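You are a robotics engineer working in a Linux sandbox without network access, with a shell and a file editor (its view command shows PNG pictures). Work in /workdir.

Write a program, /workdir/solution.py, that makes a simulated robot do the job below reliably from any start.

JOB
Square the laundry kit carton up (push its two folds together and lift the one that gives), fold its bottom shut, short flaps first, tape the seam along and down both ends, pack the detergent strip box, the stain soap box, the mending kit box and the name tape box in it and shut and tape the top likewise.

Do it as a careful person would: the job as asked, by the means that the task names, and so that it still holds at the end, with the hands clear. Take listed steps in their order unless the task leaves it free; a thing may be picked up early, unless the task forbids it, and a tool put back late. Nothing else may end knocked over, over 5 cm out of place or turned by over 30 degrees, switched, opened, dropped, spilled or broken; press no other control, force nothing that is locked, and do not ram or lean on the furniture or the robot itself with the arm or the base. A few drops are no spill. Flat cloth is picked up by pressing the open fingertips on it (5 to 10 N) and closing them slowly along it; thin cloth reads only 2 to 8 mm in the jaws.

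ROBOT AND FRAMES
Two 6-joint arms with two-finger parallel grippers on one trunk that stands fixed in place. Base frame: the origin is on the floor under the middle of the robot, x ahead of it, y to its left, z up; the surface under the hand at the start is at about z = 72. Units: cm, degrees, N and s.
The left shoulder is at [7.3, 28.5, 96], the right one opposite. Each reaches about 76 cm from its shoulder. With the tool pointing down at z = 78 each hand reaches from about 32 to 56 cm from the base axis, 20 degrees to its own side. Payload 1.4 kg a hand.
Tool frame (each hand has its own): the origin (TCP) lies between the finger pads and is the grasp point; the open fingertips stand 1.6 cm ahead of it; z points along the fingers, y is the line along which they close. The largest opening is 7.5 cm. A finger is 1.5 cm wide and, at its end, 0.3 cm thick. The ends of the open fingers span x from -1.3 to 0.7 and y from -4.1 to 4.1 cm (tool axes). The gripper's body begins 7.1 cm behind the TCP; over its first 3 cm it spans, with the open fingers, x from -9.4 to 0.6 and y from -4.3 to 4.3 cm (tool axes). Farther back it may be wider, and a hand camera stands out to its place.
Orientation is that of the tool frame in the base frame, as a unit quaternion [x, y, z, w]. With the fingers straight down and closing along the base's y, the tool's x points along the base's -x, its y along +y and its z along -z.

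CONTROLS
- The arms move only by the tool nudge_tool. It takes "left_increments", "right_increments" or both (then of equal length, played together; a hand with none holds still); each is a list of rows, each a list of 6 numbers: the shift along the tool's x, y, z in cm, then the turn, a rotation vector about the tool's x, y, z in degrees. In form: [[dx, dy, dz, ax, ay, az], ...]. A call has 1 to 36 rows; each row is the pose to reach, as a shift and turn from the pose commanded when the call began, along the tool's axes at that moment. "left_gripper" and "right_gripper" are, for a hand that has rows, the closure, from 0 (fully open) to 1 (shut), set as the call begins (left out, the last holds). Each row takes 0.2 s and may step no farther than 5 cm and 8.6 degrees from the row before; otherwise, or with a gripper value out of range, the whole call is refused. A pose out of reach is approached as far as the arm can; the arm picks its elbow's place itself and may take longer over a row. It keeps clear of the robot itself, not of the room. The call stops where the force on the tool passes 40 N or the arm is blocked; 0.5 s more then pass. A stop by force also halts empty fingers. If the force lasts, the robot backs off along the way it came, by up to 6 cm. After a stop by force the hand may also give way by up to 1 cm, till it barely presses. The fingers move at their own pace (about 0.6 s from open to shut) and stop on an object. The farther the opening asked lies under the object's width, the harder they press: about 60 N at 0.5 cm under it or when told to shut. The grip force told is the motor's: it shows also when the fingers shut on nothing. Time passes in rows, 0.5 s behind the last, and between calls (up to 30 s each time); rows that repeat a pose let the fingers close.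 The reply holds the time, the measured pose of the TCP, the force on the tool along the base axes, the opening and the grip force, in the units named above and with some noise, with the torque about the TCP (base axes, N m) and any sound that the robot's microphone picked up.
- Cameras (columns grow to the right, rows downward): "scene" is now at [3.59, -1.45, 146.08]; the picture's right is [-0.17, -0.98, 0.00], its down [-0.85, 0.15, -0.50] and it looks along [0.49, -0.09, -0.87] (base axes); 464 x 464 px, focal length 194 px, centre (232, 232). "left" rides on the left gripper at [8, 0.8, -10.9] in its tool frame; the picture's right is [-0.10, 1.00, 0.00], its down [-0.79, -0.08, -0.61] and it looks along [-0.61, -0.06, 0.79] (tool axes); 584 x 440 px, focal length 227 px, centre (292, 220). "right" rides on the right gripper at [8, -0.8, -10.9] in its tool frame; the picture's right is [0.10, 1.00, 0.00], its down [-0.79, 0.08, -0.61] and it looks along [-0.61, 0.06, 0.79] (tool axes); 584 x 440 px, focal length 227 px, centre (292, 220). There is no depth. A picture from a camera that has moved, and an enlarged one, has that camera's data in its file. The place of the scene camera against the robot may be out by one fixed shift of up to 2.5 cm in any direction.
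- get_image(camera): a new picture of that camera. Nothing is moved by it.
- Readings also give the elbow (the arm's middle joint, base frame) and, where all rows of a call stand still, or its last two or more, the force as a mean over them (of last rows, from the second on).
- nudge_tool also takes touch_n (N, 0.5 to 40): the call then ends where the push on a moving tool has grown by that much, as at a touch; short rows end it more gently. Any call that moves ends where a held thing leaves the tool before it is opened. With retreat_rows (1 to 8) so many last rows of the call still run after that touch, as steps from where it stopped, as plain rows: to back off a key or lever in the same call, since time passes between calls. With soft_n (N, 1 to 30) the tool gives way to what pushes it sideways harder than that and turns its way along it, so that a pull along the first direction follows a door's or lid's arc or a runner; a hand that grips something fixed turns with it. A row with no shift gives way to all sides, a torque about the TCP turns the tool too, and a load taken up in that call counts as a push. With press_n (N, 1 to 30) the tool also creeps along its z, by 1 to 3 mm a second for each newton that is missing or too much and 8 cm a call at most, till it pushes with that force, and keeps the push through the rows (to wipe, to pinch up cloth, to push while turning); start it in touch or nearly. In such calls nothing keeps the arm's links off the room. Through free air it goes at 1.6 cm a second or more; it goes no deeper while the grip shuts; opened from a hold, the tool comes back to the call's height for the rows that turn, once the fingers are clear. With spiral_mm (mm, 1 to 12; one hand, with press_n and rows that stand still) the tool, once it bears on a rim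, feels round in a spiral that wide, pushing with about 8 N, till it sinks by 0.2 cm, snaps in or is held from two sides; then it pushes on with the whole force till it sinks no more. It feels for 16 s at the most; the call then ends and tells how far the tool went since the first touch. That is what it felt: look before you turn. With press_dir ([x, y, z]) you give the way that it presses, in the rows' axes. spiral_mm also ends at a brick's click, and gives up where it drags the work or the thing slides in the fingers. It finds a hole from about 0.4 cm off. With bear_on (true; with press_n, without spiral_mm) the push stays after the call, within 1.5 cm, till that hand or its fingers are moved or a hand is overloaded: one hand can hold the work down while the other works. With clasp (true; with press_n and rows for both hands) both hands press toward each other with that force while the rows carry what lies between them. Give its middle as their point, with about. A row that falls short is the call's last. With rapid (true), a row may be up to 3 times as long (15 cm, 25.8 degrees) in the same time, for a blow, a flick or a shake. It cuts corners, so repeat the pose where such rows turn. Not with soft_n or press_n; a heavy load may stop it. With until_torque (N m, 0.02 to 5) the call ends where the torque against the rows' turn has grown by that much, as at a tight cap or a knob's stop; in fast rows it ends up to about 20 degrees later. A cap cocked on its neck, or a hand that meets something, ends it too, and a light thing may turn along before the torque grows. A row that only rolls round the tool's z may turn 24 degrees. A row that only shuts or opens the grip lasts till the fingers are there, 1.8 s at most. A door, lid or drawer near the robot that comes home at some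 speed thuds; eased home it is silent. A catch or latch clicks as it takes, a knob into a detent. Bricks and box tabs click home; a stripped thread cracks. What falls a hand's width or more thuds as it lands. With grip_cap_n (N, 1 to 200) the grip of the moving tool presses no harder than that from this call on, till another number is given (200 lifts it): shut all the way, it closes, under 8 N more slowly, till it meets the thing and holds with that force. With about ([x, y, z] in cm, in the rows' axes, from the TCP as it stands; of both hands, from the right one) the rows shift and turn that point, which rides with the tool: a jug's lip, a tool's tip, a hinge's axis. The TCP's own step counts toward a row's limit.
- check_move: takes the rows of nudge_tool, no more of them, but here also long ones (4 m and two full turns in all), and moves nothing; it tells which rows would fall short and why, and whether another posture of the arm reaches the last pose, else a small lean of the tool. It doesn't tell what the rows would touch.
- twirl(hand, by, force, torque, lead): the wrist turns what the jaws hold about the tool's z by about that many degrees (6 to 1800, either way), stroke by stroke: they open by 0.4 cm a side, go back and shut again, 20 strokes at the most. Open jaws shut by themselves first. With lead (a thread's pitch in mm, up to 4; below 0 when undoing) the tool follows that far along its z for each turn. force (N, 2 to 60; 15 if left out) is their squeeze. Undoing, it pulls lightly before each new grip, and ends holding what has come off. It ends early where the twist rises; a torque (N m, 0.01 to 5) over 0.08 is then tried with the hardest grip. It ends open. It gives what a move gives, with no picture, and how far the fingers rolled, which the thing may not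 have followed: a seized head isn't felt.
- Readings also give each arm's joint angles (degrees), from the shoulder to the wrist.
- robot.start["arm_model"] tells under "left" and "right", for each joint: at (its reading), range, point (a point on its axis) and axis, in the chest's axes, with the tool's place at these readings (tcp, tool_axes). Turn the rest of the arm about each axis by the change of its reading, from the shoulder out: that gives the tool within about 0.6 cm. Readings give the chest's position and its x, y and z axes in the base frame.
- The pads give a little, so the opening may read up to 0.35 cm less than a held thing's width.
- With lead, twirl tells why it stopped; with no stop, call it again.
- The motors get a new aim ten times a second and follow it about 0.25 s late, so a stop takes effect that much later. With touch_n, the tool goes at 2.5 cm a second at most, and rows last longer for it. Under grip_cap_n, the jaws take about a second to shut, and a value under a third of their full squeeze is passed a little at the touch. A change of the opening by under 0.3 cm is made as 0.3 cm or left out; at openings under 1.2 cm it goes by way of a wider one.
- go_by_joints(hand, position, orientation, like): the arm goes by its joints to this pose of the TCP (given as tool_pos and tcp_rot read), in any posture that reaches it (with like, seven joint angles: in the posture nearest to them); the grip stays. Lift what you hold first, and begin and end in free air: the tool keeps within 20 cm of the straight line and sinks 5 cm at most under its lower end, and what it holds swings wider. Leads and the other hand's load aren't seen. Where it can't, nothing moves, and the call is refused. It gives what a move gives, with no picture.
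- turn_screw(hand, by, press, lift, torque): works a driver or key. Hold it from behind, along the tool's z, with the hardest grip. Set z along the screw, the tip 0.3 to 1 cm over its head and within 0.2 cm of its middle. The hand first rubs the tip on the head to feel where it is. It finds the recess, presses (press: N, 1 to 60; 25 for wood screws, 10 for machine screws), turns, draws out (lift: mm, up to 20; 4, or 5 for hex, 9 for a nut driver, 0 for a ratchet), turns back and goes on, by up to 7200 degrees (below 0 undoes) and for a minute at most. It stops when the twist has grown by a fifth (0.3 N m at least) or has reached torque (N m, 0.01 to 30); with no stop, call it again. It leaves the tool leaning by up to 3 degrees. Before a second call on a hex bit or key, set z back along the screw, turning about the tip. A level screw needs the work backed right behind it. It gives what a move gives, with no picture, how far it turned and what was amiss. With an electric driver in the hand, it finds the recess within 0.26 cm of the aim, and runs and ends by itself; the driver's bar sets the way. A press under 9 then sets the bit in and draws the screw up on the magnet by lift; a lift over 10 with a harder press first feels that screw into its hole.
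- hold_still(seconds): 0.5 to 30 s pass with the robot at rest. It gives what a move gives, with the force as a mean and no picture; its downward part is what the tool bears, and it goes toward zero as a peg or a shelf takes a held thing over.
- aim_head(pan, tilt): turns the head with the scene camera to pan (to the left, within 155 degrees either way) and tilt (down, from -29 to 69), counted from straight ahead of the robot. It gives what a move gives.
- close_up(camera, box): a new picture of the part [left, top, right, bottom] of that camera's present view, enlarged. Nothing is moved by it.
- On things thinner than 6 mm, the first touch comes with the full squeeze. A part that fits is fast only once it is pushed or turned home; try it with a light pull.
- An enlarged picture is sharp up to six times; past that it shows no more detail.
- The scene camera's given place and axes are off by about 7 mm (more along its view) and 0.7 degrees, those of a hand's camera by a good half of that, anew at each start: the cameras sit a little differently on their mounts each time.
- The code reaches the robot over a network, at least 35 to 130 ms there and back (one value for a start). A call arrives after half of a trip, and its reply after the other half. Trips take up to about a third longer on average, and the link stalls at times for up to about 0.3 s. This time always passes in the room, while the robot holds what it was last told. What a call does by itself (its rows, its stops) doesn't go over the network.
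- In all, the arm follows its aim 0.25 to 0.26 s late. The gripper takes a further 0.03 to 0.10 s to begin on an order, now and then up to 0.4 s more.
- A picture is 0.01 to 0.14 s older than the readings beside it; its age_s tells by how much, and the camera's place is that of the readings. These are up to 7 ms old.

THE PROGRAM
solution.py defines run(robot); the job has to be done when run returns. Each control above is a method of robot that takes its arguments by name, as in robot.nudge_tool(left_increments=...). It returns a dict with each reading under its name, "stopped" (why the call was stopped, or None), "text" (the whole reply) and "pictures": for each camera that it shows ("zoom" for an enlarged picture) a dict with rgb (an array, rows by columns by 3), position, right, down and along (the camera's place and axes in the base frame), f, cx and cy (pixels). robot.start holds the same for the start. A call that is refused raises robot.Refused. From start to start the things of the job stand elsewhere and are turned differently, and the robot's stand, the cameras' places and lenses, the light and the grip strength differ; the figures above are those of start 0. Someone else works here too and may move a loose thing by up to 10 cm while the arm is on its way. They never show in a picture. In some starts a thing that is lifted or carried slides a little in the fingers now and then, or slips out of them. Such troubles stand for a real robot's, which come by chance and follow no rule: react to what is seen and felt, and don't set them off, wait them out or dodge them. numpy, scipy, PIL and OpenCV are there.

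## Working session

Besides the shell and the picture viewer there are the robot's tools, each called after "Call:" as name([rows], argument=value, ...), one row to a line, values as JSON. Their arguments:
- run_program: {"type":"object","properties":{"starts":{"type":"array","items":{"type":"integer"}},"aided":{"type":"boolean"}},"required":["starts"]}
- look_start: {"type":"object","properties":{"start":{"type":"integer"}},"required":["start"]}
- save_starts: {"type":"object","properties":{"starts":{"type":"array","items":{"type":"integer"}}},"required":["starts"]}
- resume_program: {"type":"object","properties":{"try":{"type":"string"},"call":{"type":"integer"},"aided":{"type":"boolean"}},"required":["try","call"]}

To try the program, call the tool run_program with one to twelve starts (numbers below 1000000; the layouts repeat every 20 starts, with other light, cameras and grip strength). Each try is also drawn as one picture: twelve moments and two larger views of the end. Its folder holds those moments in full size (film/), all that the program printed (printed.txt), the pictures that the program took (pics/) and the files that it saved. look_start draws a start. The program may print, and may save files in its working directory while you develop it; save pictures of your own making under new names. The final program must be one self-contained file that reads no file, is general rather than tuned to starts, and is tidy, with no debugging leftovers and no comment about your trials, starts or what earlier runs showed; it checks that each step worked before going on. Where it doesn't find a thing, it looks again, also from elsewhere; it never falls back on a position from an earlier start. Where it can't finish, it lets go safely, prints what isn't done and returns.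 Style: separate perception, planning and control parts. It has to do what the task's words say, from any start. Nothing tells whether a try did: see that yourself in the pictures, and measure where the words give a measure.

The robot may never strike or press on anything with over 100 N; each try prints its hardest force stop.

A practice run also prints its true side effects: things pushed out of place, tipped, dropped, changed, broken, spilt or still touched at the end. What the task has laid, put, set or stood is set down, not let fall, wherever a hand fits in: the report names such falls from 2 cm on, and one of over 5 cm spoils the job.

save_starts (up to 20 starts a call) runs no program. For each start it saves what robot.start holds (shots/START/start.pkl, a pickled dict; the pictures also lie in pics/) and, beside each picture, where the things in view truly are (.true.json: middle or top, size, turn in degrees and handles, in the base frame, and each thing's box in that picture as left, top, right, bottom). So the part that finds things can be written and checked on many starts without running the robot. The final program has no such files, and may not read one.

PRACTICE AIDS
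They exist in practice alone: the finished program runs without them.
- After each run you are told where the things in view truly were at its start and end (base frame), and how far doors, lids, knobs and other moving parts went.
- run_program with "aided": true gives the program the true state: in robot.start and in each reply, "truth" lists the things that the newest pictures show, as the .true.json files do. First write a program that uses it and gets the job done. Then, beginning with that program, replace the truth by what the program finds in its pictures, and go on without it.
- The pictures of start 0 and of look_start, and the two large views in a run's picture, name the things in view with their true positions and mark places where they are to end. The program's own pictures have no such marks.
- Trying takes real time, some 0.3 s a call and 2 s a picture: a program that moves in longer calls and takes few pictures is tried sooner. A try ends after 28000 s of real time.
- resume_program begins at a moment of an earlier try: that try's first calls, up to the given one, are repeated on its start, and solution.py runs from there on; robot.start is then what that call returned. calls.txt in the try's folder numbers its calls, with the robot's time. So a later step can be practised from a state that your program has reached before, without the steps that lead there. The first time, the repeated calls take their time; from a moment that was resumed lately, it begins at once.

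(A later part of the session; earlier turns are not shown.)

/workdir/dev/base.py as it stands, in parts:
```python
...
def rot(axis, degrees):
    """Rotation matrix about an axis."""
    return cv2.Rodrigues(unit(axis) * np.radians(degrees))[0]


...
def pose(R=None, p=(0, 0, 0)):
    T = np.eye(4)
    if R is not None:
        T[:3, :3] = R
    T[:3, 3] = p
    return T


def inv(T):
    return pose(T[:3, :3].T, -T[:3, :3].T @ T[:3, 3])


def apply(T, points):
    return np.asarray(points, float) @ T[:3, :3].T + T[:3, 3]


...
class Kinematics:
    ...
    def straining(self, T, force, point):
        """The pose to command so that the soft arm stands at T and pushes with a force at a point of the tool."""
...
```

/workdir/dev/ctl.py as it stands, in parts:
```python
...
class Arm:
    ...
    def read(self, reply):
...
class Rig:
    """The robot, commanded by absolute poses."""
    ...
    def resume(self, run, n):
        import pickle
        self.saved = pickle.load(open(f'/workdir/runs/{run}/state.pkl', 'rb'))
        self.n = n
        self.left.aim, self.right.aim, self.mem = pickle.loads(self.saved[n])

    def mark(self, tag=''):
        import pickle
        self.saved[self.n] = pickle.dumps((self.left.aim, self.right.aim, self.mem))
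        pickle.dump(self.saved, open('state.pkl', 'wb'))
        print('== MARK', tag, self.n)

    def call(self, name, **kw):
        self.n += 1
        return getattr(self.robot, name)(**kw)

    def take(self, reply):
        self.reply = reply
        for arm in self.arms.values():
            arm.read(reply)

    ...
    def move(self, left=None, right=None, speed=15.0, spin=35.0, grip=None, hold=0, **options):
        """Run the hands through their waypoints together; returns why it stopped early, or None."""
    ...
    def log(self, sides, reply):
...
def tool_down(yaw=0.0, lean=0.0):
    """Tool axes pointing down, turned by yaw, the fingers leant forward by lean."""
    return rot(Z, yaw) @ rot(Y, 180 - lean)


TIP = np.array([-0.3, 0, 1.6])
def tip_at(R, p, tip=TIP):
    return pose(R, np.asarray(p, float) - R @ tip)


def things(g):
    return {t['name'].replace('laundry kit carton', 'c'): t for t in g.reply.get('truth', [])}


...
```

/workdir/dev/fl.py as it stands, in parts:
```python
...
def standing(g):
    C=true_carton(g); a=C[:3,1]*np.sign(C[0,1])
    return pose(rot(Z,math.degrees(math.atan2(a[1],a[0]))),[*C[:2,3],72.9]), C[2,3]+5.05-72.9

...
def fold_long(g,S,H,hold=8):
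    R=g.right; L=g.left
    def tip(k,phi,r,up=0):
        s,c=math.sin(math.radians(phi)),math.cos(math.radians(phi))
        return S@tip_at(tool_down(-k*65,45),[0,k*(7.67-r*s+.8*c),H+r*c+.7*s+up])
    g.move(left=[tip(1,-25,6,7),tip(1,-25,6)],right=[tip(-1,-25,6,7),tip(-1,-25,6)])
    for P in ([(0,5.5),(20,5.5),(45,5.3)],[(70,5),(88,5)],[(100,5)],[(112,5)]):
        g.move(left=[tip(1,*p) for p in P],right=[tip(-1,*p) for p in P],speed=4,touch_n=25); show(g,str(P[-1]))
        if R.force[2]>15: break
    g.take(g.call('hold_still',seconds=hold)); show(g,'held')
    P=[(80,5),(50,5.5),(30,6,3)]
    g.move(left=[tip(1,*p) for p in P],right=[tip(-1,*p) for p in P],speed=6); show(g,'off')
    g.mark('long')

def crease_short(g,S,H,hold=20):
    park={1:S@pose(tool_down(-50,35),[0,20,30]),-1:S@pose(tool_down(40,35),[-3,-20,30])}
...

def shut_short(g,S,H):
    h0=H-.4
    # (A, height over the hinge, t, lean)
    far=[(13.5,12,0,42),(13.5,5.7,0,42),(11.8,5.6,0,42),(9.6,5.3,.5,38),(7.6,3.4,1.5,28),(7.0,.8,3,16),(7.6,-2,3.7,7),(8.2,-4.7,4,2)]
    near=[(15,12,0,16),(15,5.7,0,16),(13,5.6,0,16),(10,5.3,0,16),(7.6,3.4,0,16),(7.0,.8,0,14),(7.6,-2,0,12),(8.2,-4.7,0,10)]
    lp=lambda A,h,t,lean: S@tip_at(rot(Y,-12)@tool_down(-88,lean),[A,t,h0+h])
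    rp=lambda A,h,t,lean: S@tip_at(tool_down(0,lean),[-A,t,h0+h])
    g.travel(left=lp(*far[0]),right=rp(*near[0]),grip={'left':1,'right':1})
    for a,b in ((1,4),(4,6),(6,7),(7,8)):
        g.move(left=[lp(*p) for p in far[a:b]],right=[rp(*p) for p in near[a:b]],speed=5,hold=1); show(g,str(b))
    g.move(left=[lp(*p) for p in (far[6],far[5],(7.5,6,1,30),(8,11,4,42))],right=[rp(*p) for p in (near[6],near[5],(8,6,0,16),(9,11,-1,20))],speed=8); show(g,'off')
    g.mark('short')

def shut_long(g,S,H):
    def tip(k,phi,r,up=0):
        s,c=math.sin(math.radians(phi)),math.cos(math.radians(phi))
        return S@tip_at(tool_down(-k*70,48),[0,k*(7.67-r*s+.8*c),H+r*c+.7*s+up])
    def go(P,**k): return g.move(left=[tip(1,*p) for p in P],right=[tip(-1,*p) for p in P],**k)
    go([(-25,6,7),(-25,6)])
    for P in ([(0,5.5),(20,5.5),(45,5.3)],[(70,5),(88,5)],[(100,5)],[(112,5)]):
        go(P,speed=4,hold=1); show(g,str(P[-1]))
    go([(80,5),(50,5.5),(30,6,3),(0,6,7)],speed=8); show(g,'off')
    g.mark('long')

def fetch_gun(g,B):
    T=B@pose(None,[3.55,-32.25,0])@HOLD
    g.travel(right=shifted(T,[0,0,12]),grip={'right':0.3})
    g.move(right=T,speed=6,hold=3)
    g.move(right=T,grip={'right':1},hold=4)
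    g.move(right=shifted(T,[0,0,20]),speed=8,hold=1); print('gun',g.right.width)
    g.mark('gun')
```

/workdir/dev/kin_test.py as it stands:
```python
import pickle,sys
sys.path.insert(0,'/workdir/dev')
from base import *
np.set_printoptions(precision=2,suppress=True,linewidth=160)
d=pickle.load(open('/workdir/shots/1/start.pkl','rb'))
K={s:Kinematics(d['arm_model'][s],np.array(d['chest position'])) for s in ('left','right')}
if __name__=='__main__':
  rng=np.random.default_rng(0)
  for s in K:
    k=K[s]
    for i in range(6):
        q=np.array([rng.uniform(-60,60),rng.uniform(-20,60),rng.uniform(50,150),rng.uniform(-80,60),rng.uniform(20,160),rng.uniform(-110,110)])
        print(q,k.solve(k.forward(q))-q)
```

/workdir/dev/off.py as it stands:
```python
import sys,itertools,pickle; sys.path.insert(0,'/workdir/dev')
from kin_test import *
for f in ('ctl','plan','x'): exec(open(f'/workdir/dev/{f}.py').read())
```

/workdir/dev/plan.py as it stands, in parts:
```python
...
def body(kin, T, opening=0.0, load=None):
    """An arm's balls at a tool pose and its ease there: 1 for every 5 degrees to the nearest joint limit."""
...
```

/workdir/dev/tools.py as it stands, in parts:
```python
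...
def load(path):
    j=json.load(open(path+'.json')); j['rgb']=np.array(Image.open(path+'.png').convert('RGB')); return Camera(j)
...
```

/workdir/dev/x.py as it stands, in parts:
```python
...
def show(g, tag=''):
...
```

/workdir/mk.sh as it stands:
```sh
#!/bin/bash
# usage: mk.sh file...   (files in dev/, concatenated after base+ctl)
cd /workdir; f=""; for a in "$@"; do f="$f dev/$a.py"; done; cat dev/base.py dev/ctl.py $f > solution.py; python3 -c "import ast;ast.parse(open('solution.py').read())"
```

```bash
cd /workdir; head -7 runs/046_start18/printed.txt | cut -c1-520; python3 - <<'E'
exec(open('/workdir/dev/off.py').read())
for run in ('044','046'):
    f=open(f'/workdir/runs/{run}_start18/log.pkl','rb'); Ls=[]
    try:
        while 1: Ls.append(pickle.load(f))
    except EOFError: pass
    for i in range(0,min(len(Ls),12),2):
        a,b=Ls[i],Ls[i+1]
        if a[0]==b[0]: continue
        A,_=body(K[a[0]],a[2]); B,_=body(K[b[0]],b[2])
        D=np.linalg.norm(A[:,None,:3]-B[None,:,:3],axis=2)-A[:,None,3]-B[None,:,3]
        j,k=np.unravel_index(D.argmin(),D.shape)
        print(run,i//2,round(D.min(),1),j,k,A[j],B[k],a[3],b[3])
E
```

```text
>> 4 C[40.7  0.4 85.5] ex[ 0.  0. -1.] ey[-0.97 -0.24 -0.  ] Bt=2 Lb=16 Lw=89 Rb=12 Rw=89 FL [ 3.9 -0.5  1.8] FR [-4.6 -1.6  1.6]
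#31 t=125.2 L p=[50.6, 4.3, 96.7] e=[0.0, 0.0, 0.0] r=[0.0, 0.0, 0.0] F=[2.5, -0.8, 1.8] w=0.0 R p=[30.7, -2.0, 95.7] e=[0.0, 0.0, 0.0] r=[0.0, 0.0, 0.0] F=[-1.6, 0.5, 1.4] w=0.0 | stops so far: 2, the hardest at 40 N | STOP stopped in row 5 (left hand): the arm was blocked (hand on something outside); the commanded pose is now the measured one
>> 6 C[40.8  0.3 85.5] ex[ 0.  0. -1.] ey[-0.97 -0.24 -0.  ] Lb=26 Lw=89 Rb=17 Rw=89 FL [ 2.5 -0.8  1.8] FR [-1.6  0.5  1.4]
#32 t=126.4 L p=[50.2, 4.3, 95.6] e=[0.0, 0.0, 0.0] r=[0.0, 0.0, 0.0] F=[1.4, 0.8, 3.1] w=0.0 R p=[30.5, -2.3, 93.8] e=[-2.57, -0.9, 4.1] r=[0.7, 2.5, 0.2] F=[-4.3, -0.9, 3.7] w=0.0 | left hand out of reach, approached as far as the arm can: row 3 (row 3: the arm would meet the other arm; short by 0.7 cm and 2.0 degrees) | stops so far: 2, the hardest at 40 N
>> 7 C[41.1  0.5 85.5] ex[-0.  0. -1.] ey[-0.97 -0.25  0.  ] Bt=2 Lb=28 Lw=92 Rb=26 Rw=92 FL [1.4 0.8 3.1] FR [-4.3 -0.9  3.7]
#33 t=127.3 L p=[50.2, 4.3, 95.4] e=[0.0, 0.0, 0.0] r=[0.0, 0.0, 0.0] F=[0.5, 0.4, 3.9] w=0.0 R p=[30.4, -2.3, 93.5] e=[-2.13, -0.79, 6.53] r=[1.0, 1.0, 0.6] F=[-5.0, -2.1, 2.5] w=0.0 | left hand out of reach, approached as far as the arm can: row 1 (row 1: the arm would meet the other arm; short by 0.8 cm and 2.0 degrees) | stops so far: 2, the hardest at 40 N
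>> 8 C[41.1  0.5 85.5] ex[-0.  0. -1.] ey[-0.97 -0.25  0.  ] Bt=2 Lb=29 Lw=92 Rb=27 Rw=92 FL [0.5 0.4 3.9] FR [-5.  -2.1  2.5]
044 0 1.5 17 17 [ 43.41  -0.23 103.66   2.3 ] [ 37.42  -0.07 104.64   2.3 ] [ 33.7  31.7  76.1  46.8  82.4 -38.9] [ 38.7  20.7  90.   54.2  68.4 -55.7]
044 1 0.9 19 23 [ 42.62   5.59 110.32   3.6 ] [ 40.09  -2.11 110.96   3.6 ] [ 33.7  31.7  76.1  46.9  82.4 -39. ] [ 39.3  22.2  89.7  54.3  70.8 -55.7]
044 2 0.9 19 23 [ 42.65   5.57 110.29   3.6 ] [ 40.11  -2.07 110.94   3.6 ] [ 33.7  31.8  76.   47.   82.4 -39. ] [ 39.3  22.3  89.6  54.4  70.9 -55.7]
044 3 0.7 23 23 [ 46.84   1.84 110.96   3.6 ] [ 40.78  -3.12 111.58   3.6 ] [ 34.6  33.4  75.9  47.4  85.4 -39. ] [ 37.7  22.   88.3  57.1  68.5 -56.5]
044 4 0.6 17 23 [ 43.09  -0.22 106.54   2.3 ] [ 40.78  -3.04 111.91   3.6 ] [ 33.9  31.6  69.5  54.6  82.3 -39.2] [ 37.7  21.9  88.1  56.4  68.4 -56.5]
044 5 0.5 17 17 [ 42.94  -0.54 103.02   2.3 ] [ 38.81  -0.89 106.06   2.3 ] [ 34.8  33.8  72.6  52.9  85.3 -39. ] [ 36.1  21.4  86.6  56.6  65.2 -57.7]
046 0 11.7 27 23 [ 33.26  18.41 123.58   3.6 ] [ 28.61   0.16 122.25   3.6 ] [ 23.   36.   53.   53.9  65.  -47. ] [53.1  8.7 81.6 74.8 99.3 38.8]
046 1 6.1 25 23 [ 41.18  12.42 117.95   4.  ] [ 33.67   1.17 115.82   3.6 ] [ 26.6  27.5  79.6  35.1  70.2 -45.9] [48.4 16.  87.3 62.1 97.2 34.5]
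046 2 3.4 25 23 [ 40.29  10.33 118.15   4.  ] [ 35.38   1.43 113.97   3.6 ] [ 29.8  27.8  78.7  37.1  78.9 -45.6] [46.9 19.8 85.6 63.2 94.7 32.9]
046 3 2.6 19 23 [ 43.94   7.08 111.77   3.6 ] [ 35.8    1.63 111.76   3.6 ] [ 31.2  30.2  76.2  40.7  82.5 -45.6] [46.7 21.7 87.3 62.2 94.2 33. ]
046 4 2.5 19 23 [ 43.99   6.95 111.67   3.6 ] [ 35.83   1.69 111.46   3.6 ] [ 31.3  30.7  75.6  41.4  82.9 -45.5] [46.7 22.  87.5 62.1 94.  32.7]
046 5 2.5 19 23 [ 43.99   6.95 111.68   3.6 ] [ 35.86   1.68 111.45   3.6 ] [ 31.3  30.6  75.6  41.4  82.9 -45.5] [46.7 22.  87.5 62.1 94.  32.6]
```

```bash
cd /workdir; python3 - <<'E'
s=open('dev/fl.py').read()
i=s.index('def shut_short'); j=s.index('def shut_long')
s=s[:i]+'''def push_short(g,S,H):
    h0=H-.4
    g.move(left=S@pose(tool_down(-50,35),[0,24,30]))
    for k,lean in ((-1,10),(1,24)):
        rp=lambda A,h: S@tip_at(tool_down(8,lean),[k*A,0,h0+h])
        g.move(right=rp(7.4,9 if k<0 else 5))
        g.move(right=[rp(7.4,2),rp(7.6,0)],speed=5)
        for A,h in ((7.7,-2),(7.7,-3.5),(7.6,-4.6),(7.5,-5.2)):
            g.move(right=rp(A,h),speed=4,hold=1); show(g,str(h))
        g.move(right=[rp(7.4,-2),rp(7.2,4)],speed=8); show(g,'off')
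    g.move(right=[rp(0,12),S@tip_at(tool_down(70,48),[0,-11,H+13])])
    g.mark('short')

'''+s[j:]
open('dev/fl.py','w').write(s)
E
cat > dev/e19.py <<'E'
def run(robot):
    g=Rig(robot); R=g.right; L=g.left; g.VERBOSE=False
    g.resume('042_start18',35)
    S,H=standing(g)
    push_short(g,S,H)
    S,_=standing(g)
    shut_long(g,S,H)
    S,_=standing(g)
    hp=lambda z,f=0: L.kin.straining(S@tip_at(tool_down(-25,45),[-6.5,0,H+z]),-f*Z,TIP)
    g.move(left=hp(9),right=S@pose(tool_down(30,35),[-3,-25,30]),grip={'left':0})
    g.move(left=[hp(2),hp(.5,8)],speed=4,hold=1); show(g,'8')
    g.move(left=hp(.5,18),speed=4,hold=1); show(g,'18')
    g.mark('held')
    fetch_gun(g,pose(rot(Z,-1),[39.8,-6.2,72.9])); show(g,'gun')
E
./mk.sh plan x fl e19
```

```text
(no output)
```

Call:
resume_program(try="042_start18", call=35, aided=true)

```text
start 18: the program ran to its end; ended at 203 s after 29 calls; force stops 3, the hardest at 47 N; side effects: lk carton left bottom is still touched; lk gun is still touched; lk carton back bottom is still touched; picture: runs/047_start18/film.png
truly, at the start (base frame, cm): laundry kit carton middle [39.0, 2.3, 73.1], turned -91.0 degrees; detergent strip box middle [47.8, 25.2, 74.3], turned 122.0 degrees; laundry kit carton inside top [34.5, 2.4, 80.7], turned -91.0 degrees; stain soap box middle [35.4, 24.9, 74.4], turned 117.0 degrees; mending kit box middle [35.3, 35.8, 74.0], turned 173.0 degrees; name tape box middle [27.8, 27.0, 74.1], turned -94.0 degrees; laundry kit carton left bottom flap middle [30.5, 5.9, 73.7], turned to 0.0 degrees (shut 90.0, open 0.0); laundry kit carton front bottom flap middle [30.1, 2.4, 73.1], turned to 0.0 degrees (shut 90.0, open 0.0); laundry kit carton left wall middle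 [39.0, 5.8, 73.7], turned to 2.0 degrees (shut 90.0, open 0.0); laundry kit carton back bottom flap middle [29.9, -12.6, 74.0], turned to 0.0 degrees (shut 90.0, open 0.0); black work board middle [39.8, -6.2, 72.4], turned -91.0 degrees; laundry kit carton back wall middle [38.7, -12.7, 74.0], turned to 178.0 degrees (shut 90.0, open 0.0); laundry kit carton left top flap middle [47.5, 5.7, 73.7], turned to 0.0 degrees (shut 90.0, open 0.0); laundry kit carton front top flap middle [47.8, 2.2, 73.1], turned to 0.0 degrees (shut 90.0, open 0.0); laundry kit carton back top flap middle [47.6, -12.8, 74.0], turned to 0.0 degrees (shut 90.0, open 0.0)
truly, at the end (base frame, cm): laundry kit carton middle [33.0, -14.1, 86.0], turned 6.0 degrees; detergent strip box middle [47.8, 25.2, 74.3], turned 122.0 degrees; laundry kit carton inside top [32.2, -6.4, 90.2], turned 6.0 degrees; stain soap box middle [35.3, 25.0, 74.4], turned 117.0 degrees; mending kit box middle [35.3, 35.8, 74.0], turned 173.0 degrees; name tape box middle [27.8, 26.9, 74.1], turned -94.0 degrees; laundry kit carton left bottom flap middle [24.9, -7.3, 88.8], turned to 115.3 degrees (shut 90.0, open 0.0); laundry kit carton left wall middle [21.4, -7.5, 85.8], turned to 87.3 degrees (shut 90.0, open 0.0); laundry kit carton back wall middle [32.2, 1.2, 85.5], turned to 92.7 degrees (shut 90.0, open 0.0); red tape gun middle [39.6, -39.0, 94.7], turned 0.0 degrees; laundry kit carton back bottom flap middle [32.1, 1.6, 94.4], turned to -1.8 degrees (shut 90.0, open 0.0); laundry kit carton front bottom flap middle [32.9, -13.9, 94.9], turned to -0.5 degrees (shut 90.0, open 0.0); laundry kit carton right bottom flap middle [39.9, -5.4, 91.0], turned to 81.6 degrees (shut 90.0, open 0.0); laundry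 kit carton back top flap middle [32.2, 0.7, 76.7], turned to 2.9 degrees (shut 90.0, open 0.0); laundry kit carton front top flap middle [33.0, -14.3, 77.2], turned to 1.2 degrees (shut 90.0, open 0.0); laundry kit carton right top flap middle [43.7, -5.7, 77.3], turned to 0.0 degrees (shut 90.0, open 0.0)
truly, parts that move: laundry kit carton left bottom flap turns from 90 (shut) to 0 (open) degrees: 0 at the start, 0 to 126.4 on the way, 115.3 at the end; laundry kit carton front bottom flap turns from 90 (shut) to 0 (open) degrees: 0 at the start, -0.5 to 11.2 on the way, -0.5 at the end; laundry kit carton left wall turns from 90 (shut) to 0 (open) degrees: 2 at the start, 2 to 90.3 on the way, 87.3 at the end; laundry kit carton back bottom flap turns from 90 (shut) to 0 (open) degrees: 0 at the start, -2.1 to 11.6 on the way, -1.8 at the end; laundry kit carton back wall turns from 90 (shut) to 0 (open) degrees: 178 at the start, 89.7 to 178 on the way, 92.7 at the end; laundry kit carton left top flap turns from 90 (shut) to 0 (open) degrees: 0 at the start, 0 to 1.4 on the way, 1.2 at the end; laundry kit carton front top flap turns from 90 (shut) to 0 (open) degrees: 0 at the start, 0 to 3.1 on the way, 1.2 at the end; laundry kit carton back top flap turns from 90 (shut) to 0 (open) degrees: 0 at the start, -1.3 to 4.8 on the way, 2.9 at the end
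0.25] Bt=2 Lb=98 Lw=88 Rb=142 FL [0.1 0.2 0.9] FR [ 1.6 -0.3 12.7]
>> off C[37.4  1.1 85.5] ex[ 0. -0. -1.] ey[-0.91 -0.42 -0.  ] Lb=74 Lw=87 Rb=87 FL [ 0.9 -0.3  0.4] FR [-2.6 -2.1 -0.7]
== MARK short 51
>> (45, 5.3) C[37.7  1.3 85.5] ex[-0.  0. -1.] ey[-0.9  -0.44  0.  ] Bb=8 Fb=11 Lb=74 Lw=90 Rb=82 FL [-5.7 11.3  2. ] FR [  5.3 -10.7   4.6]
#54 t=175.9 L p=[33.6, 9.5, 90.7] e=[0.0, 0.0, 0.0] r=[0.0, 0.0, 0.0] F=[-2.7, 3.4, 2.7] w=0.0 R p=[43.8, -6.7, 93.2] e=[0.0, 0.0, 0.0] r=[0.0, 0.0, 0.0] F=[0.6, -3.7, 2.1] w=0.0 | stops so far: 2, the hardest at 47 N | STOP stopped in row 6 (left hand): the force on the tool passed its limit at 47 N (the readings are from after the stop); the commanded pose is now the measured one
>> (88, 5) C[38.1  1.1 85.5] ex[ 0. -0. -1.] ey[-0.88 -0.48 -0.  ] Bb=10 Fb=9 Lb=74 Lw=90 Rb=82 FL [-2.7  3.4  2.7] FR [ 0.6 -3.7  2.1]
#55 t=178.0 L p=[34.0, 9.2, 90.3] e=[0.0, 0.0, 0.0] r=[0.0, 0.0, 0.0] F=[-4.6, 6.4, 6.4] w=0.0 R p=[44.5, -6.8, 93.1] e=[0.0, 0.0, 0.0] r=[0.0, 0.0, 0.0] F=[1.1, -5.4, 1.1] w=0.0 | stops so far: 3, the hardest at 47 N | STOP stopped in row 8 (left hand): the force on the tool passed its limit at 44 N (the readings are from after the stop); the commanded pose is now the measured one
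>> (100, 5) C[38.3  0.8 85.5] ex[ 0. -0. -1.] ey[-0.87 -0.49  0.  ] Bb=11 Fb=9 Ft=2 Lb=74 Lw=90 Rb=82 FL [-4.6  6.4  6.4] FR [ 1.1 -5.4  1.1]
#56 t=180.1 L p=[34.3, 9.0, 90.0] e=[0.0, 0.0, 0.0] r=[0.0, 0.0, 0.0] F=[-4.4, 5.4, 6.0] w=0.0 R p=[45.4, -6.9, 93.0] e=[0.0, 0.0, 0.0] r=[0.0, 0.0, 0.0] F=[2.6, -4.3, 0.6] w=0.0 | stops so far: 4, the hardest at 47 N | STOP stopped in row 8 (left hand): the force on the tool passed its limit at 44 N (the readings are from after the stop); the commanded pose is now the measured one
>> (112, 5) C[38.5  0.7 85.5] ex[-0.  0. -1.] ey[-0.87 -0.49 -0.  ] Bb=12 Fb=8 Ft=3 Lb=74 Lw=90 Rb=82 FL [-4.4  5.4  6. ] FR [ 2.6 -4.3  0.6]
>> off C[35.3 -0.6 85.5] ex[ 0.  0. -1.] ey[-0.78 -0.63 -0.  ] Lb=74 Lw=90 Rb=82 FL [-0.5 -0.3 -0.2] FR [-1.6  0.8 -0.5]
== MARK long 57
>> 8 C[34.7 -0.4 85.5] ex[ 0. -0. -1.] ey[-0.79 -0.62  0.  ] Bb=-2 Bt=5 Lb=100 Lw=87 Rb=82 FL [1.  0.3 4.8] FR [-0.2 -0.1  0. ]
>> 18 C[30.3 -8.4 86.3] ex[-0.01 -0.09 -1.  ] ey[-0.97  0.22 -0.02] Bb=-2 Bt=3 Lb=114 Lw=87 Rb=82 FL [ 1.  -1.3  3.3] FR [ 0.1 -0.9  0.5]
== MARK held 60
gun 2.19
== MARK gun 64
>> gun C[32.6 -6.5 85.8] ex[ 0.   -0.04 -1.  ] ey[-1.   -0.08 -0.  ] Bb=-2 Bt=3 Lb=115 Lw=87 Rb=82 FL [0.6 0.8 2.7] FR [ 0.6  0.  -3.8]
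```

```bash
cd /workdir; cat $(ls -d runs/* | tail -1)/printed.txt | cut -c1-200 | head -14
```

```text
>> -2 C[41.1  0.3 85.5] ex[ 0. -0. -1.] ey[-0.98 -0.21 -0.  ] Lb=119 Lw=88 Rb=78 FL [-0.4 -1.4  0.3] FR [0.1 0.2 4.4]
>> -3.5 C[39.9  0.  86.5] ex[ 0.09  0.02 -1.  ] ey[-0.97 -0.21 -0.09] Lb=126 Lw=88 Rb=78 FL [0.7 0.1 0.7] FR [1.9 1.  2.1]
>> -4.6 C[37.9 -0.1 87.5] ex[ 0.2   0.05 -0.98] ey[-0.95 -0.24 -0.2 ] Lb=122 Lw=88 Rb=78 FL [0.3 0.4 0.6] FR [ 0.8 -0.3  2.6]
>> -5.2 C[38.3 -0.  87.3] ex[ 0.18  0.04 -0.98] ey[-0.95 -0.24 -0.18] Lb=126 Lw=88 Rb=78 FL [1.5 0.3 0.1] FR [ 0.6 -0.3  1.8]
>> off C[37.3  1.  85.5] ex[ 0. -0. -1.] ey[-0.9  -0.43 -0.  ] Lb=66 Lw=88 Rb=78 FL [ 0.  -0.3 -0.1] FR [-0.7 -0.5 -1. ]
>> -2 C[38.6  1.5 86.6] ex[-0.09 -0.04 -0.99] ey[-0.9  -0.43  0.1 ] Lb=66 Lw=88 Rb=111 FL [ 0.1 -0.7 -0.2] FR [0.3 0.6 8.7]
>> -3.5 C[39.5  1.9 87.2] ex[-0.15 -0.07 -0.99] ey[-0.89 -0.42  0.17] Lb=73 Lw=88 Rb=126 FL [-0.6 -0.2  0.7] FR [ 0.7 -0.5 11.3]
>> -4.6 C[40.3  2.4 87.7] ex[-0.21 -0.1  -0.97] ey[-0.88 -0.42  0.23] Bt=2 Lb=90 Lw=88 Rb=140 FL [-0.2  0.5  0.9] FR [ 1.4  0.4 12.6]
>> -5.2 C[40.5  2.5 87.8] ex[-0.23 -0.11 -0.97] ey[-0.87 -0.42  0.25] Bt=2 Lb=98 Lw=88 Rb=142 FL [0.1 0.2 0.9] FR [ 1.6 -0.3 12.7]
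>> off C[37.4  1.1 85.5] ex[ 0. -0. -1.] ey[-0.91 -0.42 -0.  ] Lb=74 Lw=87 Rb=87 FL [ 0.9 -0.3  0.4] FR [-2.6 -2.1 -0.7]
== MARK short 51
>> (45, 5.3) C[37.7  1.3 85.5] ex[-0.  0. -1.] ey[-0.9  -0.44  0.  ] Bb=8 Fb=11 Lb=74 Lw=90 Rb=82 FL [-5.7 11.3  2. ] FR [  5.3 -10.7   4.6]
#54 t=175.9 L p=[33.6, 9.5, 90.7] e=[0.0, 0.0, 0.0] r=[0.0, 0.0, 0.0] F=[-2.7, 3.4, 2.7] w=0.0 R p=[43.8, -6.7, 93.2] e=[0.0, 0.0, 0.0] r=[0.0, 0.0, 0.0] F=[0.6, -3.7, 2.1] w=0.0 | stops so far: 2, th
>> (88, 5) C[38.1  1.1 85.5] ex[ 0. -0. -1.] ey[-0.88 -0.48 -0.  ] Bb=10 Fb=9 Lb=74 Lw=90 Rb=82 FL [-2.7  3.4  2.7] FR [ 0.6 -3.7  2.1]
```

```bash
cd /workdir; python3 - <<'E'
s=open('dev/fl.py').read()
i=s.index('def push_short'); j=s.index('def shut_long')
s=s[:i]+'''def push_short(g,S,H,first=0):
    h0=H-.4
    def tip(k,A,h,t,lean,f):
        arm=g.left if k>0 else g.right
        return arm.kin.straining(S@tip_at(tool_down(-80*k if k>0 else 80,lean),[k*A,k*t,h0+h]),S[:3,:3]@[k*f,0,0],TIP)
    def go(P,**k): return g.move(left=[tip(1,*p) for p in P],right=[tip(-1,*p) for p in P],**k)
    go([(6.4,7,1,30,0),(6.4,2.5,1,28,0),(6.4,0,2,25,0),(6.7,-2,3,22,1),(7.2,-3.6,3,19,2)],speed=5); show(g,'in')
    for p in ((8.2,-3.7,3,19,3),(8.9,-3.7,3,19,4),(9.3,-3.7,3,19,5)):
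        go([p],speed=4,hold=1); show(g,str(p))
    go([(7.4,-3.3,3,19,1),(7,0,2,25,0),(7,4,1,30,0),(7,11,3,40,0)],speed=8); show(g,'off')
    g.mark('short')
    return min(t['now'] for n,t in things(g).items() if n in ('c left bottom flap','c right bottom flap'))

'''+s[j:]
open('dev/fl.py','w').write(s)
E
sed -i 's/^    push_short(g,S,H)/    if push_short(g,S,H)<85: return/' dev/e19.py; ./mk.sh plan x fl e19
```

```text
(no output)
```

Call:
resume_program(try="042_start18", call=35, aided=true)

```text
start 18: the program ran to its end; ended at 152 s after 5 calls; force stops 0; side effects: none; picture: runs/048_start18/film.png
truly, at the start (base frame, cm): laundry kit carton middle [39.0, 2.3, 73.1], turned -91.0 degrees; detergent strip box middle [47.8, 25.2, 74.3], turned 122.0 degrees; laundry kit carton inside top [34.5, 2.4, 80.7], turned -91.0 degrees; stain soap box middle [35.4, 24.9, 74.4], turned 117.0 degrees; mending kit box middle [35.3, 35.8, 74.0], turned 173.0 degrees; name tape box middle [27.8, 27.0, 74.1], turned -94.0 degrees; laundry kit carton left bottom flap middle [30.5, 5.9, 73.7], turned to 0.0 degrees (shut 90.0, open 0.0); laundry kit carton front bottom flap middle [30.1, 2.4, 73.1], turned to 0.0 degrees (shut 90.0, open 0.0); laundry kit carton left wall middle [39.0, 5.8, 73.7], turned to 2.0 degrees (shut 90.0, open 0.0); laundry kit carton back bottom flap middle [29.9, -12.6, 74.0], turned to 0.0 degrees (shut 90.0, open 0.0); black work board middle [39.8, -6.2, 72.4], turned -91.0 degrees; laundry kit carton back wall middle [38.7, -12.7, 74.0], turned to 178.0 degrees (shut 90.0, open 0.0); laundry kit carton left top flap middle [47.5, 5.7, 73.7], turned to 0.0 degrees (shut 90.0, open 0.0); laundry kit carton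 front top flap middle [47.8, 2.2, 73.1], turned to 0.0 degrees (shut 90.0, open 0.0); laundry kit carton back top flap middle [47.6, -12.8, 74.0], turned to 0.0 degrees (shut 90.0, open 0.0)
truly, at the end (base frame, cm): laundry kit carton middle [42.1, -7.1, 85.5], turned 11.0 degrees; detergent strip box middle [47.8, 25.2, 74.3], turned 122.0 degrees; laundry kit carton inside top [40.6, 0.4, 90.0], turned 11.0 degrees; stain soap box middle [35.3, 25.0, 74.4], turned 117.0 degrees; mending kit box middle [35.3, 35.8, 74.0], turned 173.0 degrees; name tape box middle [27.8, 27.0, 74.1], turned -94.0 degrees; laundry kit carton back bottom flap middle [39.8, 8.1, 94.4], turned to -0.5 degrees (shut 90.0, open 0.0); laundry kit carton front bottom flap middle [42.1, -7.1, 94.4], turned to 0.1 degrees (shut 90.0, open 0.0); laundry kit carton left bottom flap middle [33.7, -1.0, 90.8], turned to 80.7 degrees (shut 90.0, open 0.0); laundry kit carton right bottom flap middle [48.2, 2.0, 90.2], turned to 90.0 degrees (shut 90.0, open 0.0); laundry kit carton left wall middle [30.0, -1.6, 85.5], turned to 87.4 degrees (shut 90.0, open 0.0); laundry kit carton back wall middle [39.8, 8.1, 85.5], turned to 92.6 degrees (shut 90.0, open 0.0); laundry kit carton left top flap middle [30.1, -1.6, 77.1], turned to 1.4 degrees (shut 90.0, open 0.0); laundry kit carton back top flap middle [39.8, 8.0, 76.7], turned to 1.6 degrees (shut 90.0, open 0.0); laundry kit carton front top flap middle [42.1, -7.1, 76.7], turned to 0.6 degrees (shut 90.0, open 0.0); black work board middle [39.8, -6.2, 72.4], turned -91.0 degrees
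truly, parts that move: laundry kit carton left bottom flap turns from 90 (shut) to 0 (open) degrees: 0 at the start, 0 to 138.8 on the way, 80.7 at the end; laundry kit carton front bottom flap turns from 90 (shut) to 0 (open) degrees: 0 at the start, 0 to 0.1 on the way, 0.1 at the end; laundry kit carton left wall turns from 90 (shut) to 0 (open) degrees: 2 at the start, 2 to 88.4 on the way, 87.4 at the end; laundry kit carton back bottom flap turns from 90 (shut) to 0 (open) degrees: 0 at the start, -0.5 to 1.2 on the way, -0.5 at the end; laundry kit carton back wall turns from 90 (shut) to 0 (open) degrees: 178 at the start, 91.6 to 178 on the way, 92.6 at the end; laundry kit carton left top flap turns from 90 (shut) to 0 (open) degrees: 0 at the start, 0 to 1.4 on the way, 1.4 at the end; laundry kit carton front top flap turns from 90 (shut) to 0 (open) degrees: 0 at the start, 0 to 1.2 on the way, 0.6 at the end; laundry kit carton back top flap turns from 90 (shut) to 0 (open) degrees: 0 at the start, 0 to 2.1 on the way, 1.6 at the end
>> in C[41.1  0.2 85.5] ex[ 0. -0. -1.] ey[-0.98 -0.21  0.  ] Lb=128 Lw=88 Rb=134 FL [-3.  -0.1  2.2] FR [-0.1  0.2  1.9]
>> (8.2, -3.7, 3, 19, 3) C[41.   0.3 85.5] ex[ 0. -0. -1.] ey[-0.98 -0.21 -0.  ] Bt=2 Lb=133 Lw=86 Rb=144 FL [-3.8 -0.7  2.1] FR [2.3 0.9 0.8]
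>> (8.9, -3.7, 3, 19, 4) C[41.   0.3 85.5] ex[ 0. -0. -1.] ey[-0.98 -0.2  -0.  ] Bt=2 Lb=138 Lw=86 Rb=152 FL [-4.3 -1.5 -0.6] FR [4.5 1.6 1.5]
>> (9.3, -3.7, 3, 19, 5) C[40.9  0.3 85.5] ex[ 0. -0. -1.] ey[-0.98 -0.18  0.  ] Bt=2 Lb=139 Lw=86 Rb=159 FL [-5.3 -0.3  0.4] FR [5.8 1.7 3.1]
>> off C[41.   0.5 85.5] ex[ 0. -0. -1.] ey[-0.99 -0.17 -0.  ] Bt=2 Lb=81 Lw=87 Rb=90 FL [ 1.4 -0.6  1. ] FR [ 0.1 -0.6 -1.4]
== MARK short 40
```

```bash
cd /workdir; python3 - <<'E'
s=open('dev/fl.py').read()
s=s.replace("""    for p in ((8.2,-3.7,3,19,3),(8.9,-3.7,3,19,4),(9.3,-3.7,3,19,5)):
        go([p],speed=4,hold=1); show(g,str(p))
""","""    for p in ((8.2,-4.2,3.3,16,3),(8.9,-4.8,3.5,13,4),(9.3,-5.0,3.5,12,5)):
        go([p],speed=4,hold=1); show(g,str(p)); print([apply(inv(S)@a.pose,TIP)-[0,0,h0] for a in (g.left,g.right)])
    g.take(g.call('hold_still',seconds=20)); show(g,'held')
""")
s=s.replace("""        go(P,speed=4,hold=1); show(g,str(P[-1]))
""","""        go(P,speed=4,hold=1); show(g,str(P[-1]))
        if things(g)['c front bottom flap']['now']<20: return False
    g.take(g.call('hold_still',seconds=15))
""").replace("g.mark('long')\n\ndef fetch","g.mark('long'); return True\n\ndef fetch")
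open('dev/fl.py','w').write(s)
E
sed -i 's/<85: return/<80: return/; s/^    shut_long(g,S,H)/    if not shut_long(g,S,H): return/' dev/e19.py; ./mk.sh plan x fl e19
```

```text
(no output)
```

Call:
resume_program(try="042_start18", call=35, aided=true)

```text
start 18: the program ran to its end; ended at 218 s after 20 calls; force stops 0; side effects: lk carton front bottom is still touched; lk gun is still touched; picture: runs/049_start18/film.png
truly, at the start (base frame, cm): laundry kit carton middle [39.0, 2.3, 73.1], turned -91.0 degrees; detergent strip box middle [47.8, 25.2, 74.3], turned 122.0 degrees; laundry kit carton inside top [34.5, 2.4, 80.7], turned -91.0 degrees; stain soap box middle [35.4, 24.9, 74.4], turned 117.0 degrees; mending kit box middle [35.3, 35.8, 74.0], turned 173.0 degrees; name tape box middle [27.8, 27.0, 74.1], turned -94.0 degrees; laundry kit carton left bottom flap middle [30.5, 5.9, 73.7], turned to 0.0 degrees (shut 90.0, open 0.0); laundry kit carton front bottom flap middle [30.1, 2.4, 73.1], turned to 0.0 degrees (shut 90.0, open 0.0); laundry kit carton left wall middle [39.0, 5.8, 73.7], turned to 2.0 degrees (shut 90.0, open 0.0); laundry kit carton back bottom flap middle [29.9, -12.6, 74.0], turned to 0.0 degrees (shut 90.0, open 0.0); black work board middle [39.8, -6.2, 72.4], turned -91.0 degrees; laundry kit carton back wall middle [38.7, -12.7, 74.0], turned to 178.0 degrees (shut 90.0, open 0.0); laundry kit carton left top flap middle [47.5, 5.7, 73.7], turned to 0.0 degrees (shut 90.0, open 0.0); laundry kit carton front top flap middle [47.8, 2.2, 73.1], turned to 0.0 degrees (shut 90.0, open 0.0); laundry kit carton back top flap middle [47.6, -12.8, 74.0], turned to 0.0 degrees (shut 90.0, open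 0.0)
truly, at the end (base frame, cm): laundry kit carton middle [43.0, -8.4, 85.5], turned 9.0 degrees; detergent strip box middle [47.8, 25.2, 74.3], turned 122.0 degrees; stain soap box middle [35.3, 25.0, 74.4], turned 117.0 degrees; mending kit box middle [35.3, 35.8, 74.0], turned 173.0 degrees; name tape box middle [27.8, 26.9, 74.1], turned -94.0 degrees; laundry kit carton left bottom flap middle [34.8, -2.0, 89.9], turned to 95.0 degrees (shut 90.0, open 0.0); laundry kit carton left wall middle [31.0, -2.5, 85.5], turned to 87.6 degrees (shut 90.0, open 0.0); red tape gun middle [38.4, -39.4, 94.2], turned -2.0 degrees; laundry kit carton front bottom flap middle [42.4, -4.6, 90.5], turned to 90.4 degrees (shut 90.0, open 0.0); laundry kit carton back bottom flap middle [41.1, 7.0, 94.4], turned to -1.2 degrees (shut 90.0, open 0.0); laundry kit carton back wall middle [41.2, 6.9, 85.5], turned to 92.4 degrees (shut 90.0, open 0.0); laundry kit carton left top flap middle [31.1, -2.5, 77.0], turned to 1.3 degrees (shut 90.0, open 0.0); laundry kit carton right bottom flap middle [49.4, 0.6, 89.6], turned to 98.9 degrees (shut 90.0, open 0.0); laundry kit carton front top flap middle [42.9, -8.2, 76.6], turned to 2.8 degrees (shut 90.0, open 0.0); laundry kit carton back top flap middle [41.2, 6.8, 76.6], turned to 1.6 degrees (shut 90.0, open 0.0); black work board middle [39.8, -6.2, 72.4], turned -91.0 degrees
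truly, parts that move: laundry kit carton left bottom flap turns from 90 (shut) to 0 (open) degrees: 0 at the start, 0 to 153.5 on the way, 95 at the end; laundry kit carton front bottom flap turns from 90 (shut) to 0 (open) degrees: 0 at the start, 0 to 90.4 on the way, 90.4 at the end; laundry kit carton left wall turns from 90 (shut) to 0 (open) degrees: 2 at the start, 2 to 88.4 on the way, 87.6 at the end; laundry kit carton back bottom flap turns from 90 (shut) to 0 (open) degrees: 0 at the start, -1.2 to 14.1 on the way, -1.2 at the end; laundry kit carton back wall turns from 90 (shut) to 0 (open) degrees: 178 at the start, 91.6 to 178 on the way, 92.4 at the end; laundry kit carton left top flap turns from 90 (shut) to 0 (open) degrees: 0 at the start, 0 to 1.4 on the way, 1.3 at the end; laundry kit carton front top flap turns from 90 (shut) to 0 (open) degrees: 0 at the start, 0 to 14.7 on the way, 2.8 at the end; laundry kit carton back top flap turns from 90 (shut) to 0 (open) degrees: 0 at the start, -0.5 to 2.2 on the way, 1.6 at the end
>> in C[41.1  0.2 85.5] ex[ 0. -0. -1.] ey[-0.98 -0.21  0.  ] Lb=128 Lw=88 Rb=134 FL [-3.  -0.1  2.2] FR [-0.1  0.2  1.9]
>> (8.2, -4.2, 3.3, 16, 3) C[41.1  0.3 85.5] ex[ 0. -0. -1.] ey[-0.98 -0.21 -0.  ] Bt=2 Lb=141 Lw=87 Rb=147 FL [-4.1 -0.6  1.6] FR [1.5 1.1 0.8]
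[array([ 8.83,  2.86, -3.8 ]), array([-7.72, -2.43, -3.99])]
>> (8.9, -4.8, 3.5, 13, 4) C[41.   0.2 85.5] ex[ 0. -0. -1.] ey[-0.98 -0.21 -0.  ] Lb=150 Lw=87 Rb=162 FL [-3.7 -1.4 -0.3] FR [2.2 1.4 2.5]
[array([ 9.85,  2.96, -4.42]), array([-8.56, -2.62, -4.52])]
>> (9.3, -5.0, 3.5, 12, 5) C[41.3  0.3 85.5] ex[ 0. -0. -1.] ey[-0.98 -0.19 -0.  ] Lb=152 Lw=84 Rb=163 FL [-6.4 -0.6  3.2] FR [5.5 1.7 6.5]
[array([10.29,  3.17, -4.56]), array([-8.63, -2.84, -4.77])]
>> held C[41.3  0.3 85.5] ex[ 0.   -0.01 -1.  ] ey[-0.98 -0.19 -0.  ] Lb=154 Lw=84 Rb=163 FL [-4.1 -1.6  3. ] FR [4.6 0.5 3.3]
>> off C[41.4  0.5 85.5] ex[ 0. -0. -1.] ey[-0.98 -0.17 -0.  ] Lb=106 Lw=87 Rb=107 FL [ 1.2 -0.6 -0.3] FR [-0.8 -0.1 -0.9]
== MARK short 41
>> (45, 5.3) C[41.5  0.2 85.5] ex[ 0. -0. -1.] ey[-0.98 -0.18 -0.  ] Bb=14 Fb=30 Ft=4 Lb=102 Lw=87 Rb=103 FL [-1.4  9.4  1. ] FR [ 1.8 -6.2  2.9]
>> (88, 5) C[42.3 -3.5 86.1] ex[-0.02  0.14 -0.99] ey[-0.99 -0.16  0.  ] Fb=54 Ft=15 Lb=99 Lw=87 Rb=100 FL [-1.2  1.5  3.1] FR [ 0.7 -0.7  2. ]
>> (100, 5) C[42.6 -4.1 86.8] ex[-0.04  0.23 -0.97] ey[-0.99 -0.14  0.  ] Fb=39 Ft=6 Lb=93 Lw=87 Rb=99 FL [0.3 0.1 0.4] FR [-1.  -0.6  0.1]
>> (112, 5) C[42.6 -4.3 86.9] ex[-0.04  0.24 -0.97] ey[-0.99 -0.13  0.  ] Fb=37 Ft=6 Lb=93 Lw=87 Rb=99 FL [-0.2  0.3  0. ] FR [ 0.9 -0.4  0.3]
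>> off C[42.  -0.9 85.5] ex[ 0. -0. -1.] ey[-0.99 -0.13 -0.  ] Fb=35 Ft=4 Lb=93 Lw=87 Rb=99 FL [ 0.   0.1 -1.1] FR [-0.6  0.  -0.4]
== MARK long 48
>> 8 C[42.1 -0.7 85.5] ex[ 0. -0. -1.] ey[-0.99 -0.14 -0.  ] Bt=2 Fb=76 Ft=3 Lb=93 Lw=88 Rb=99 FL [ 0.9 -0.2  8.4] FR [ 1.2 -1.   0.1]
>> 18 C[42.1 -0.7 85.5] ex[ 0. -0. -1.] ey[-0.99 -0.14 -0.  ] Bt=2 Fb=90 Ft=3 Lb=95 Lw=88 Rb=99 FL [ 0.2  0.1 14.8] FR [ 0.7 -0.6  0. ]
== MARK held 51
gun 2.19
== MARK gun 55
>> gun C[42.1 -0.8 85.5] ex[ 0. -0. -1.] ey[-0.99 -0.14 -0.  ] Bt=2 Fb=90 Ft=3 Lb=95 Lw=88 Rb=99 FL [ 0.5  0.5 14.8] FR [-0.4  0.  -4.7]
```

```bash
cd /workdir; python3 - <<'E'
s=open('dev/fl.py').read()
i=s.index('def shut_long'); j=s.index('def fetch_gun')
s=s[:i]+'''def shut_long(g,S,H):
    def tip(k,t,h,lean,fi,fd):
        arm=g.left if k>0 else g.right
        return arm.kin.straining(S@tip_at(tool_down(-k*85,lean),[0,k*t,H+h]),S[:3,:3]@[0,-k*fi,-fd],TIP)
    def go(P,**k): return g.move(left=[tip(1,*p) for p in P],right=[tip(-1,*p) for p in P],**k)
    go([(12,12,24,0,0),(11.5,6.3,20,0,0)])
    for P in ([(9.8,6.1,20,0,0),(9.2,5.4,20,5,5)],[(8.3,4.7,20,6,6)],[(7.0,4.4,24,5,6)],[(5,4.2,32,3,5)],[(3.3,2.6,42,1,5),(2.9,.6,46,0,6)],[(2.9,.3,46,0,12)]):
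        go(P,speed=4,hold=1); show(g,str(P[-1]))
    if min(things(g)[f'c {n} bottom flap']['now'] for n in ('front','back'))<70: return False
    g.take(g.call('hold_still',seconds=20))
    go([(3.3,2.6,44,0,0),(5,6,44,0,0),(9,12,40,0,0)],speed=8); show(g,'off')
    g.mark('long'); return True

'''+s[j:]
open('dev/fl.py','w').write(s)
E
sed -i "s/g.resume('042_start18',35)/g.resume('049_start18',41)/; /push_short/d" dev/e19.py; ./mk.sh plan x fl e19
```

```text
(no output)
```

Call:
resume_program(try="049_start18", call=41, aided=true)

```text
start 18: the program ran to its end; ended at 185 s after 7 calls; force stops 2, the hardest at 48 N; side effects: lk carton is still touched; lk carton back is still touched; lk carton back bottom is still touched; lk carton front bottom is still touched; picture: runs/050_start18/film.png
truly, at the start (base frame, cm): laundry kit carton middle [39.0, 2.3, 73.1], turned -91.0 degrees; detergent strip box middle [47.8, 25.2, 74.3], turned 122.0 degrees; laundry kit carton inside top [34.5, 2.4, 80.7], turned -91.0 degrees; stain soap box middle [35.4, 24.9, 74.4], turned 117.0 degrees; mending kit box middle [35.3, 35.8, 74.0], turned 173.0 degrees; name tape box middle [27.8, 27.0, 74.1], turned -94.0 degrees; laundry kit carton left bottom flap middle [30.5, 5.9, 73.7], turned to 0.0 degrees (shut 90.0, open 0.0); laundry kit carton front bottom flap middle [30.1, 2.4, 73.1], turned to 0.0 degrees (shut 90.0, open 0.0); laundry kit carton left wall middle [39.0, 5.8, 73.7], turned to 2.0 degrees (shut 90.0, open 0.0); laundry kit carton back bottom flap middle [29.9, -12.6, 74.0], turned to 0.0 degrees (shut 90.0, open 0.0); black work board middle [39.8, -6.2, 72.4], turned -91.0 degrees; laundry kit carton back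 wall middle [38.7, -12.7, 74.0], turned to 178.0 degrees (shut 90.0, open 0.0); laundry kit carton left top flap middle [47.5, 5.7, 73.7], turned to 0.0 degrees (shut 90.0, open 0.0); laundry kit carton front top flap middle [47.8, 2.2, 73.1], turned to 0.0 degrees (shut 90.0, open 0.0); laundry kit carton back top flap middle [47.6, -12.8, 74.0], turned to 0.0 degrees (shut 90.0, open 0.0)
truly, at the end (base frame, cm): laundry kit carton middle [42.6, -7.3, 85.5], turned 11.0 degrees; detergent strip box middle [47.8, 25.2, 74.3], turned 122.0 degrees; laundry kit carton inside top [41.1, 0.2, 90.0], turned 11.0 degrees; stain soap box middle [35.3, 25.0, 74.4], turned 117.0 degrees; mending kit box middle [35.3, 35.8, 74.0], turned 173.0 degrees; name tape box middle [27.8, 27.0, 74.1], turned -94.0 degrees; laundry kit carton front bottom flap middle [42.3, -6.0, 94.2], turned to 20.6 degrees (shut 90.0, open 0.0); laundry kit carton back wall middle [40.3, 7.9, 85.5], turned to 92.6 degrees (shut 90.0, open 0.0); laundry kit carton back bottom flap middle [40.5, 6.8, 94.3], turned to 17.0 degrees (shut 90.0, open 0.0); laundry kit carton left bottom flap middle [34.2, -1.3, 89.8], turned to 95.9 degrees (shut 90.0, open 0.0); laundry kit carton right bottom flap middle [48.7, 1.9, 89.6], turned to 99.2 degrees (shut 90.0, open 0.0); laundry kit carton back top flap middle [40.2, 8.0, 76.7], turned to -1.4 degrees (shut 90.0, open 0.0); laundry kit carton front top flap middle [42.6, -7.1, 76.7], turned to 3.7 degrees (shut 90.0, open 0.0); laundry kit carton left wall middle [30.5, -1.9, 85.5], turned to 87.4 degrees (shut 90.0, open 0.0); laundry kit carton left top flap middle [30.6, -1.9, 77.1], turned to 1.4 degrees (shut 90.0, open 0.0); black work board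 middle [39.8, -6.2, 72.4], turned -91.0 degrees
truly, parts that move: laundry kit carton left bottom flap turns from 90 (shut) to 0 (open) degrees: 0 at the start, 0 to 153.5 on the way, 95.9 at the end; laundry kit carton front bottom flap turns from 90 (shut) to 0 (open) degrees: 0 at the start, 0 to 20.6 on the way, 20.6 at the end; laundry kit carton left wall turns from 90 (shut) to 0 (open) degrees: 2 at the start, 2 to 88.4 on the way, 87.4 at the end; laundry kit carton back bottom flap turns from 90 (shut) to 0 (open) degrees: 0 at the start, -0.5 to 17 on the way, 17 at the end; laundry kit carton back wall turns from 90 (shut) to 0 (open) degrees: 178 at the start, 91.6 to 178 on the way, 92.6 at the end; laundry kit carton left top flap turns from 90 (shut) to 0 (open) degrees: 0 at the start, 0 to 1.4 on the way, 1.4 at the end; laundry kit carton front top flap turns from 90 (shut) to 0 (open) degrees: 0 at the start, 0 to 3.7 on the way, 3.7 at the end; laundry kit carton back top flap turns from 90 (shut) to 0 (open) degrees: 0 at the start, -1.5 to 2.1 on the way, -1.4 at the end
!! limit right [ 21.75  33.83  45.82  93.06  67.07 -71.81]
>> (9.2, 5.4, 20, 5, 5) C[41.4  0.5 85.5] ex[ 0. -0. -1.] ey[-0.98 -0.17 -0.  ] Bb=5 Fb=6 Lb=102 Lw=87 Rb=102 FL [0.  1.1 3.6] FR [-1.  -2.4  3.7]
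>> (8.3, 4.7, 20, 6, 6) C[41.4  0.6 85.5] ex[ 0. -0. -1.] ey[-0.98 -0.18 -0.  ] Bb=12 Fb=14 Lb=101 Lw=87 Rb=101 FL [-1.5  2.6  4.3] FR [ 0.  -3.2  7.2]
>> (7.0, 4.4, 24, 5, 6) C[41.4  0.6 85.5] ex[ 0. -0. -1.] ey[-0.98 -0.17 -0.  ] Bb=16 Bt=2 Fb=16 Lb=101 Lw=87 Rb=101 FL [0.1 4.  2.1] FR [ 2.4 -4.2  2.3]
>> (5, 4.2, 32, 3, 5) C[41.4  0.7 85.5] ex[ 0. -0. -1.] ey[-0.98 -0.18 -0.  ] Bb=15 Bt=2 Fb=16 Lb=101 Lw=87 Rb=101 FL [-0.5  6.2  3.3] FR [ 3.  -7.5  2.6]
#47 t=182.4 L p=[38.6, 9.3, 90.8] e=[0.0, 0.0, 0.0] r=[0.0, 0.0, 0.0] F=[0.0, 4.3, 5.2] w=0.0 R p=[43.3, -9.0, 91.1] e=[0.0, 0.0, 0.0] r=[0.0, 0.0, 0.0] F=[0.6, -4.6, 2.6] w=0.0 | stops so far: 2, the hardest at 42 N | STOP stopped in row 8 (left hand): the force on the tool passed its limit at 42 N (the readings are from after the stop); the commanded pose is now the measured one
>> (2.9, 0.6, 46, 0, 6) C[41.4  0.4 85.5] ex[ 0. -0. -1.] ey[-0.98 -0.18  0.  ] Bb=12 Fb=13 Ft=2 Lb=98 Lw=87 Rb=99 FL [0.  4.3 5.2] FR [ 0.6 -4.6  2.6]
#48 t=184.5 L p=[38.3, 9.2, 89.5] e=[0.0, 0.0, 0.0] r=[0.0, 0.0, 0.0] F=[-2.1, 5.6, 6.2] w=0.0 R p=[43.2, -9.0, 90.3] e=[0.0, 0.0, 0.0] r=[0.0, 0.0, 0.0] F=[0.4, -3.4, 2.2] w=0.0 | stops so far: 3, the hardest at 48 N | STOP stopped in row 7 (left hand): the force on the tool passed its limit at 48 N (the readings are from after the stop); the commanded pose is now the measured one
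>> (2.9, 0.3, 46, 0, 12) C[41.5  0.2 85.5] ex[ 0. -0. -1.] ey[-0.98 -0.17 -0.  ] Bb=17 Fb=21 Ft=4 Lb=96 Lw=87 Rb=99 FL [-2.1  5.6  6.2] FR [ 0.4 -3.4  2.2]
```

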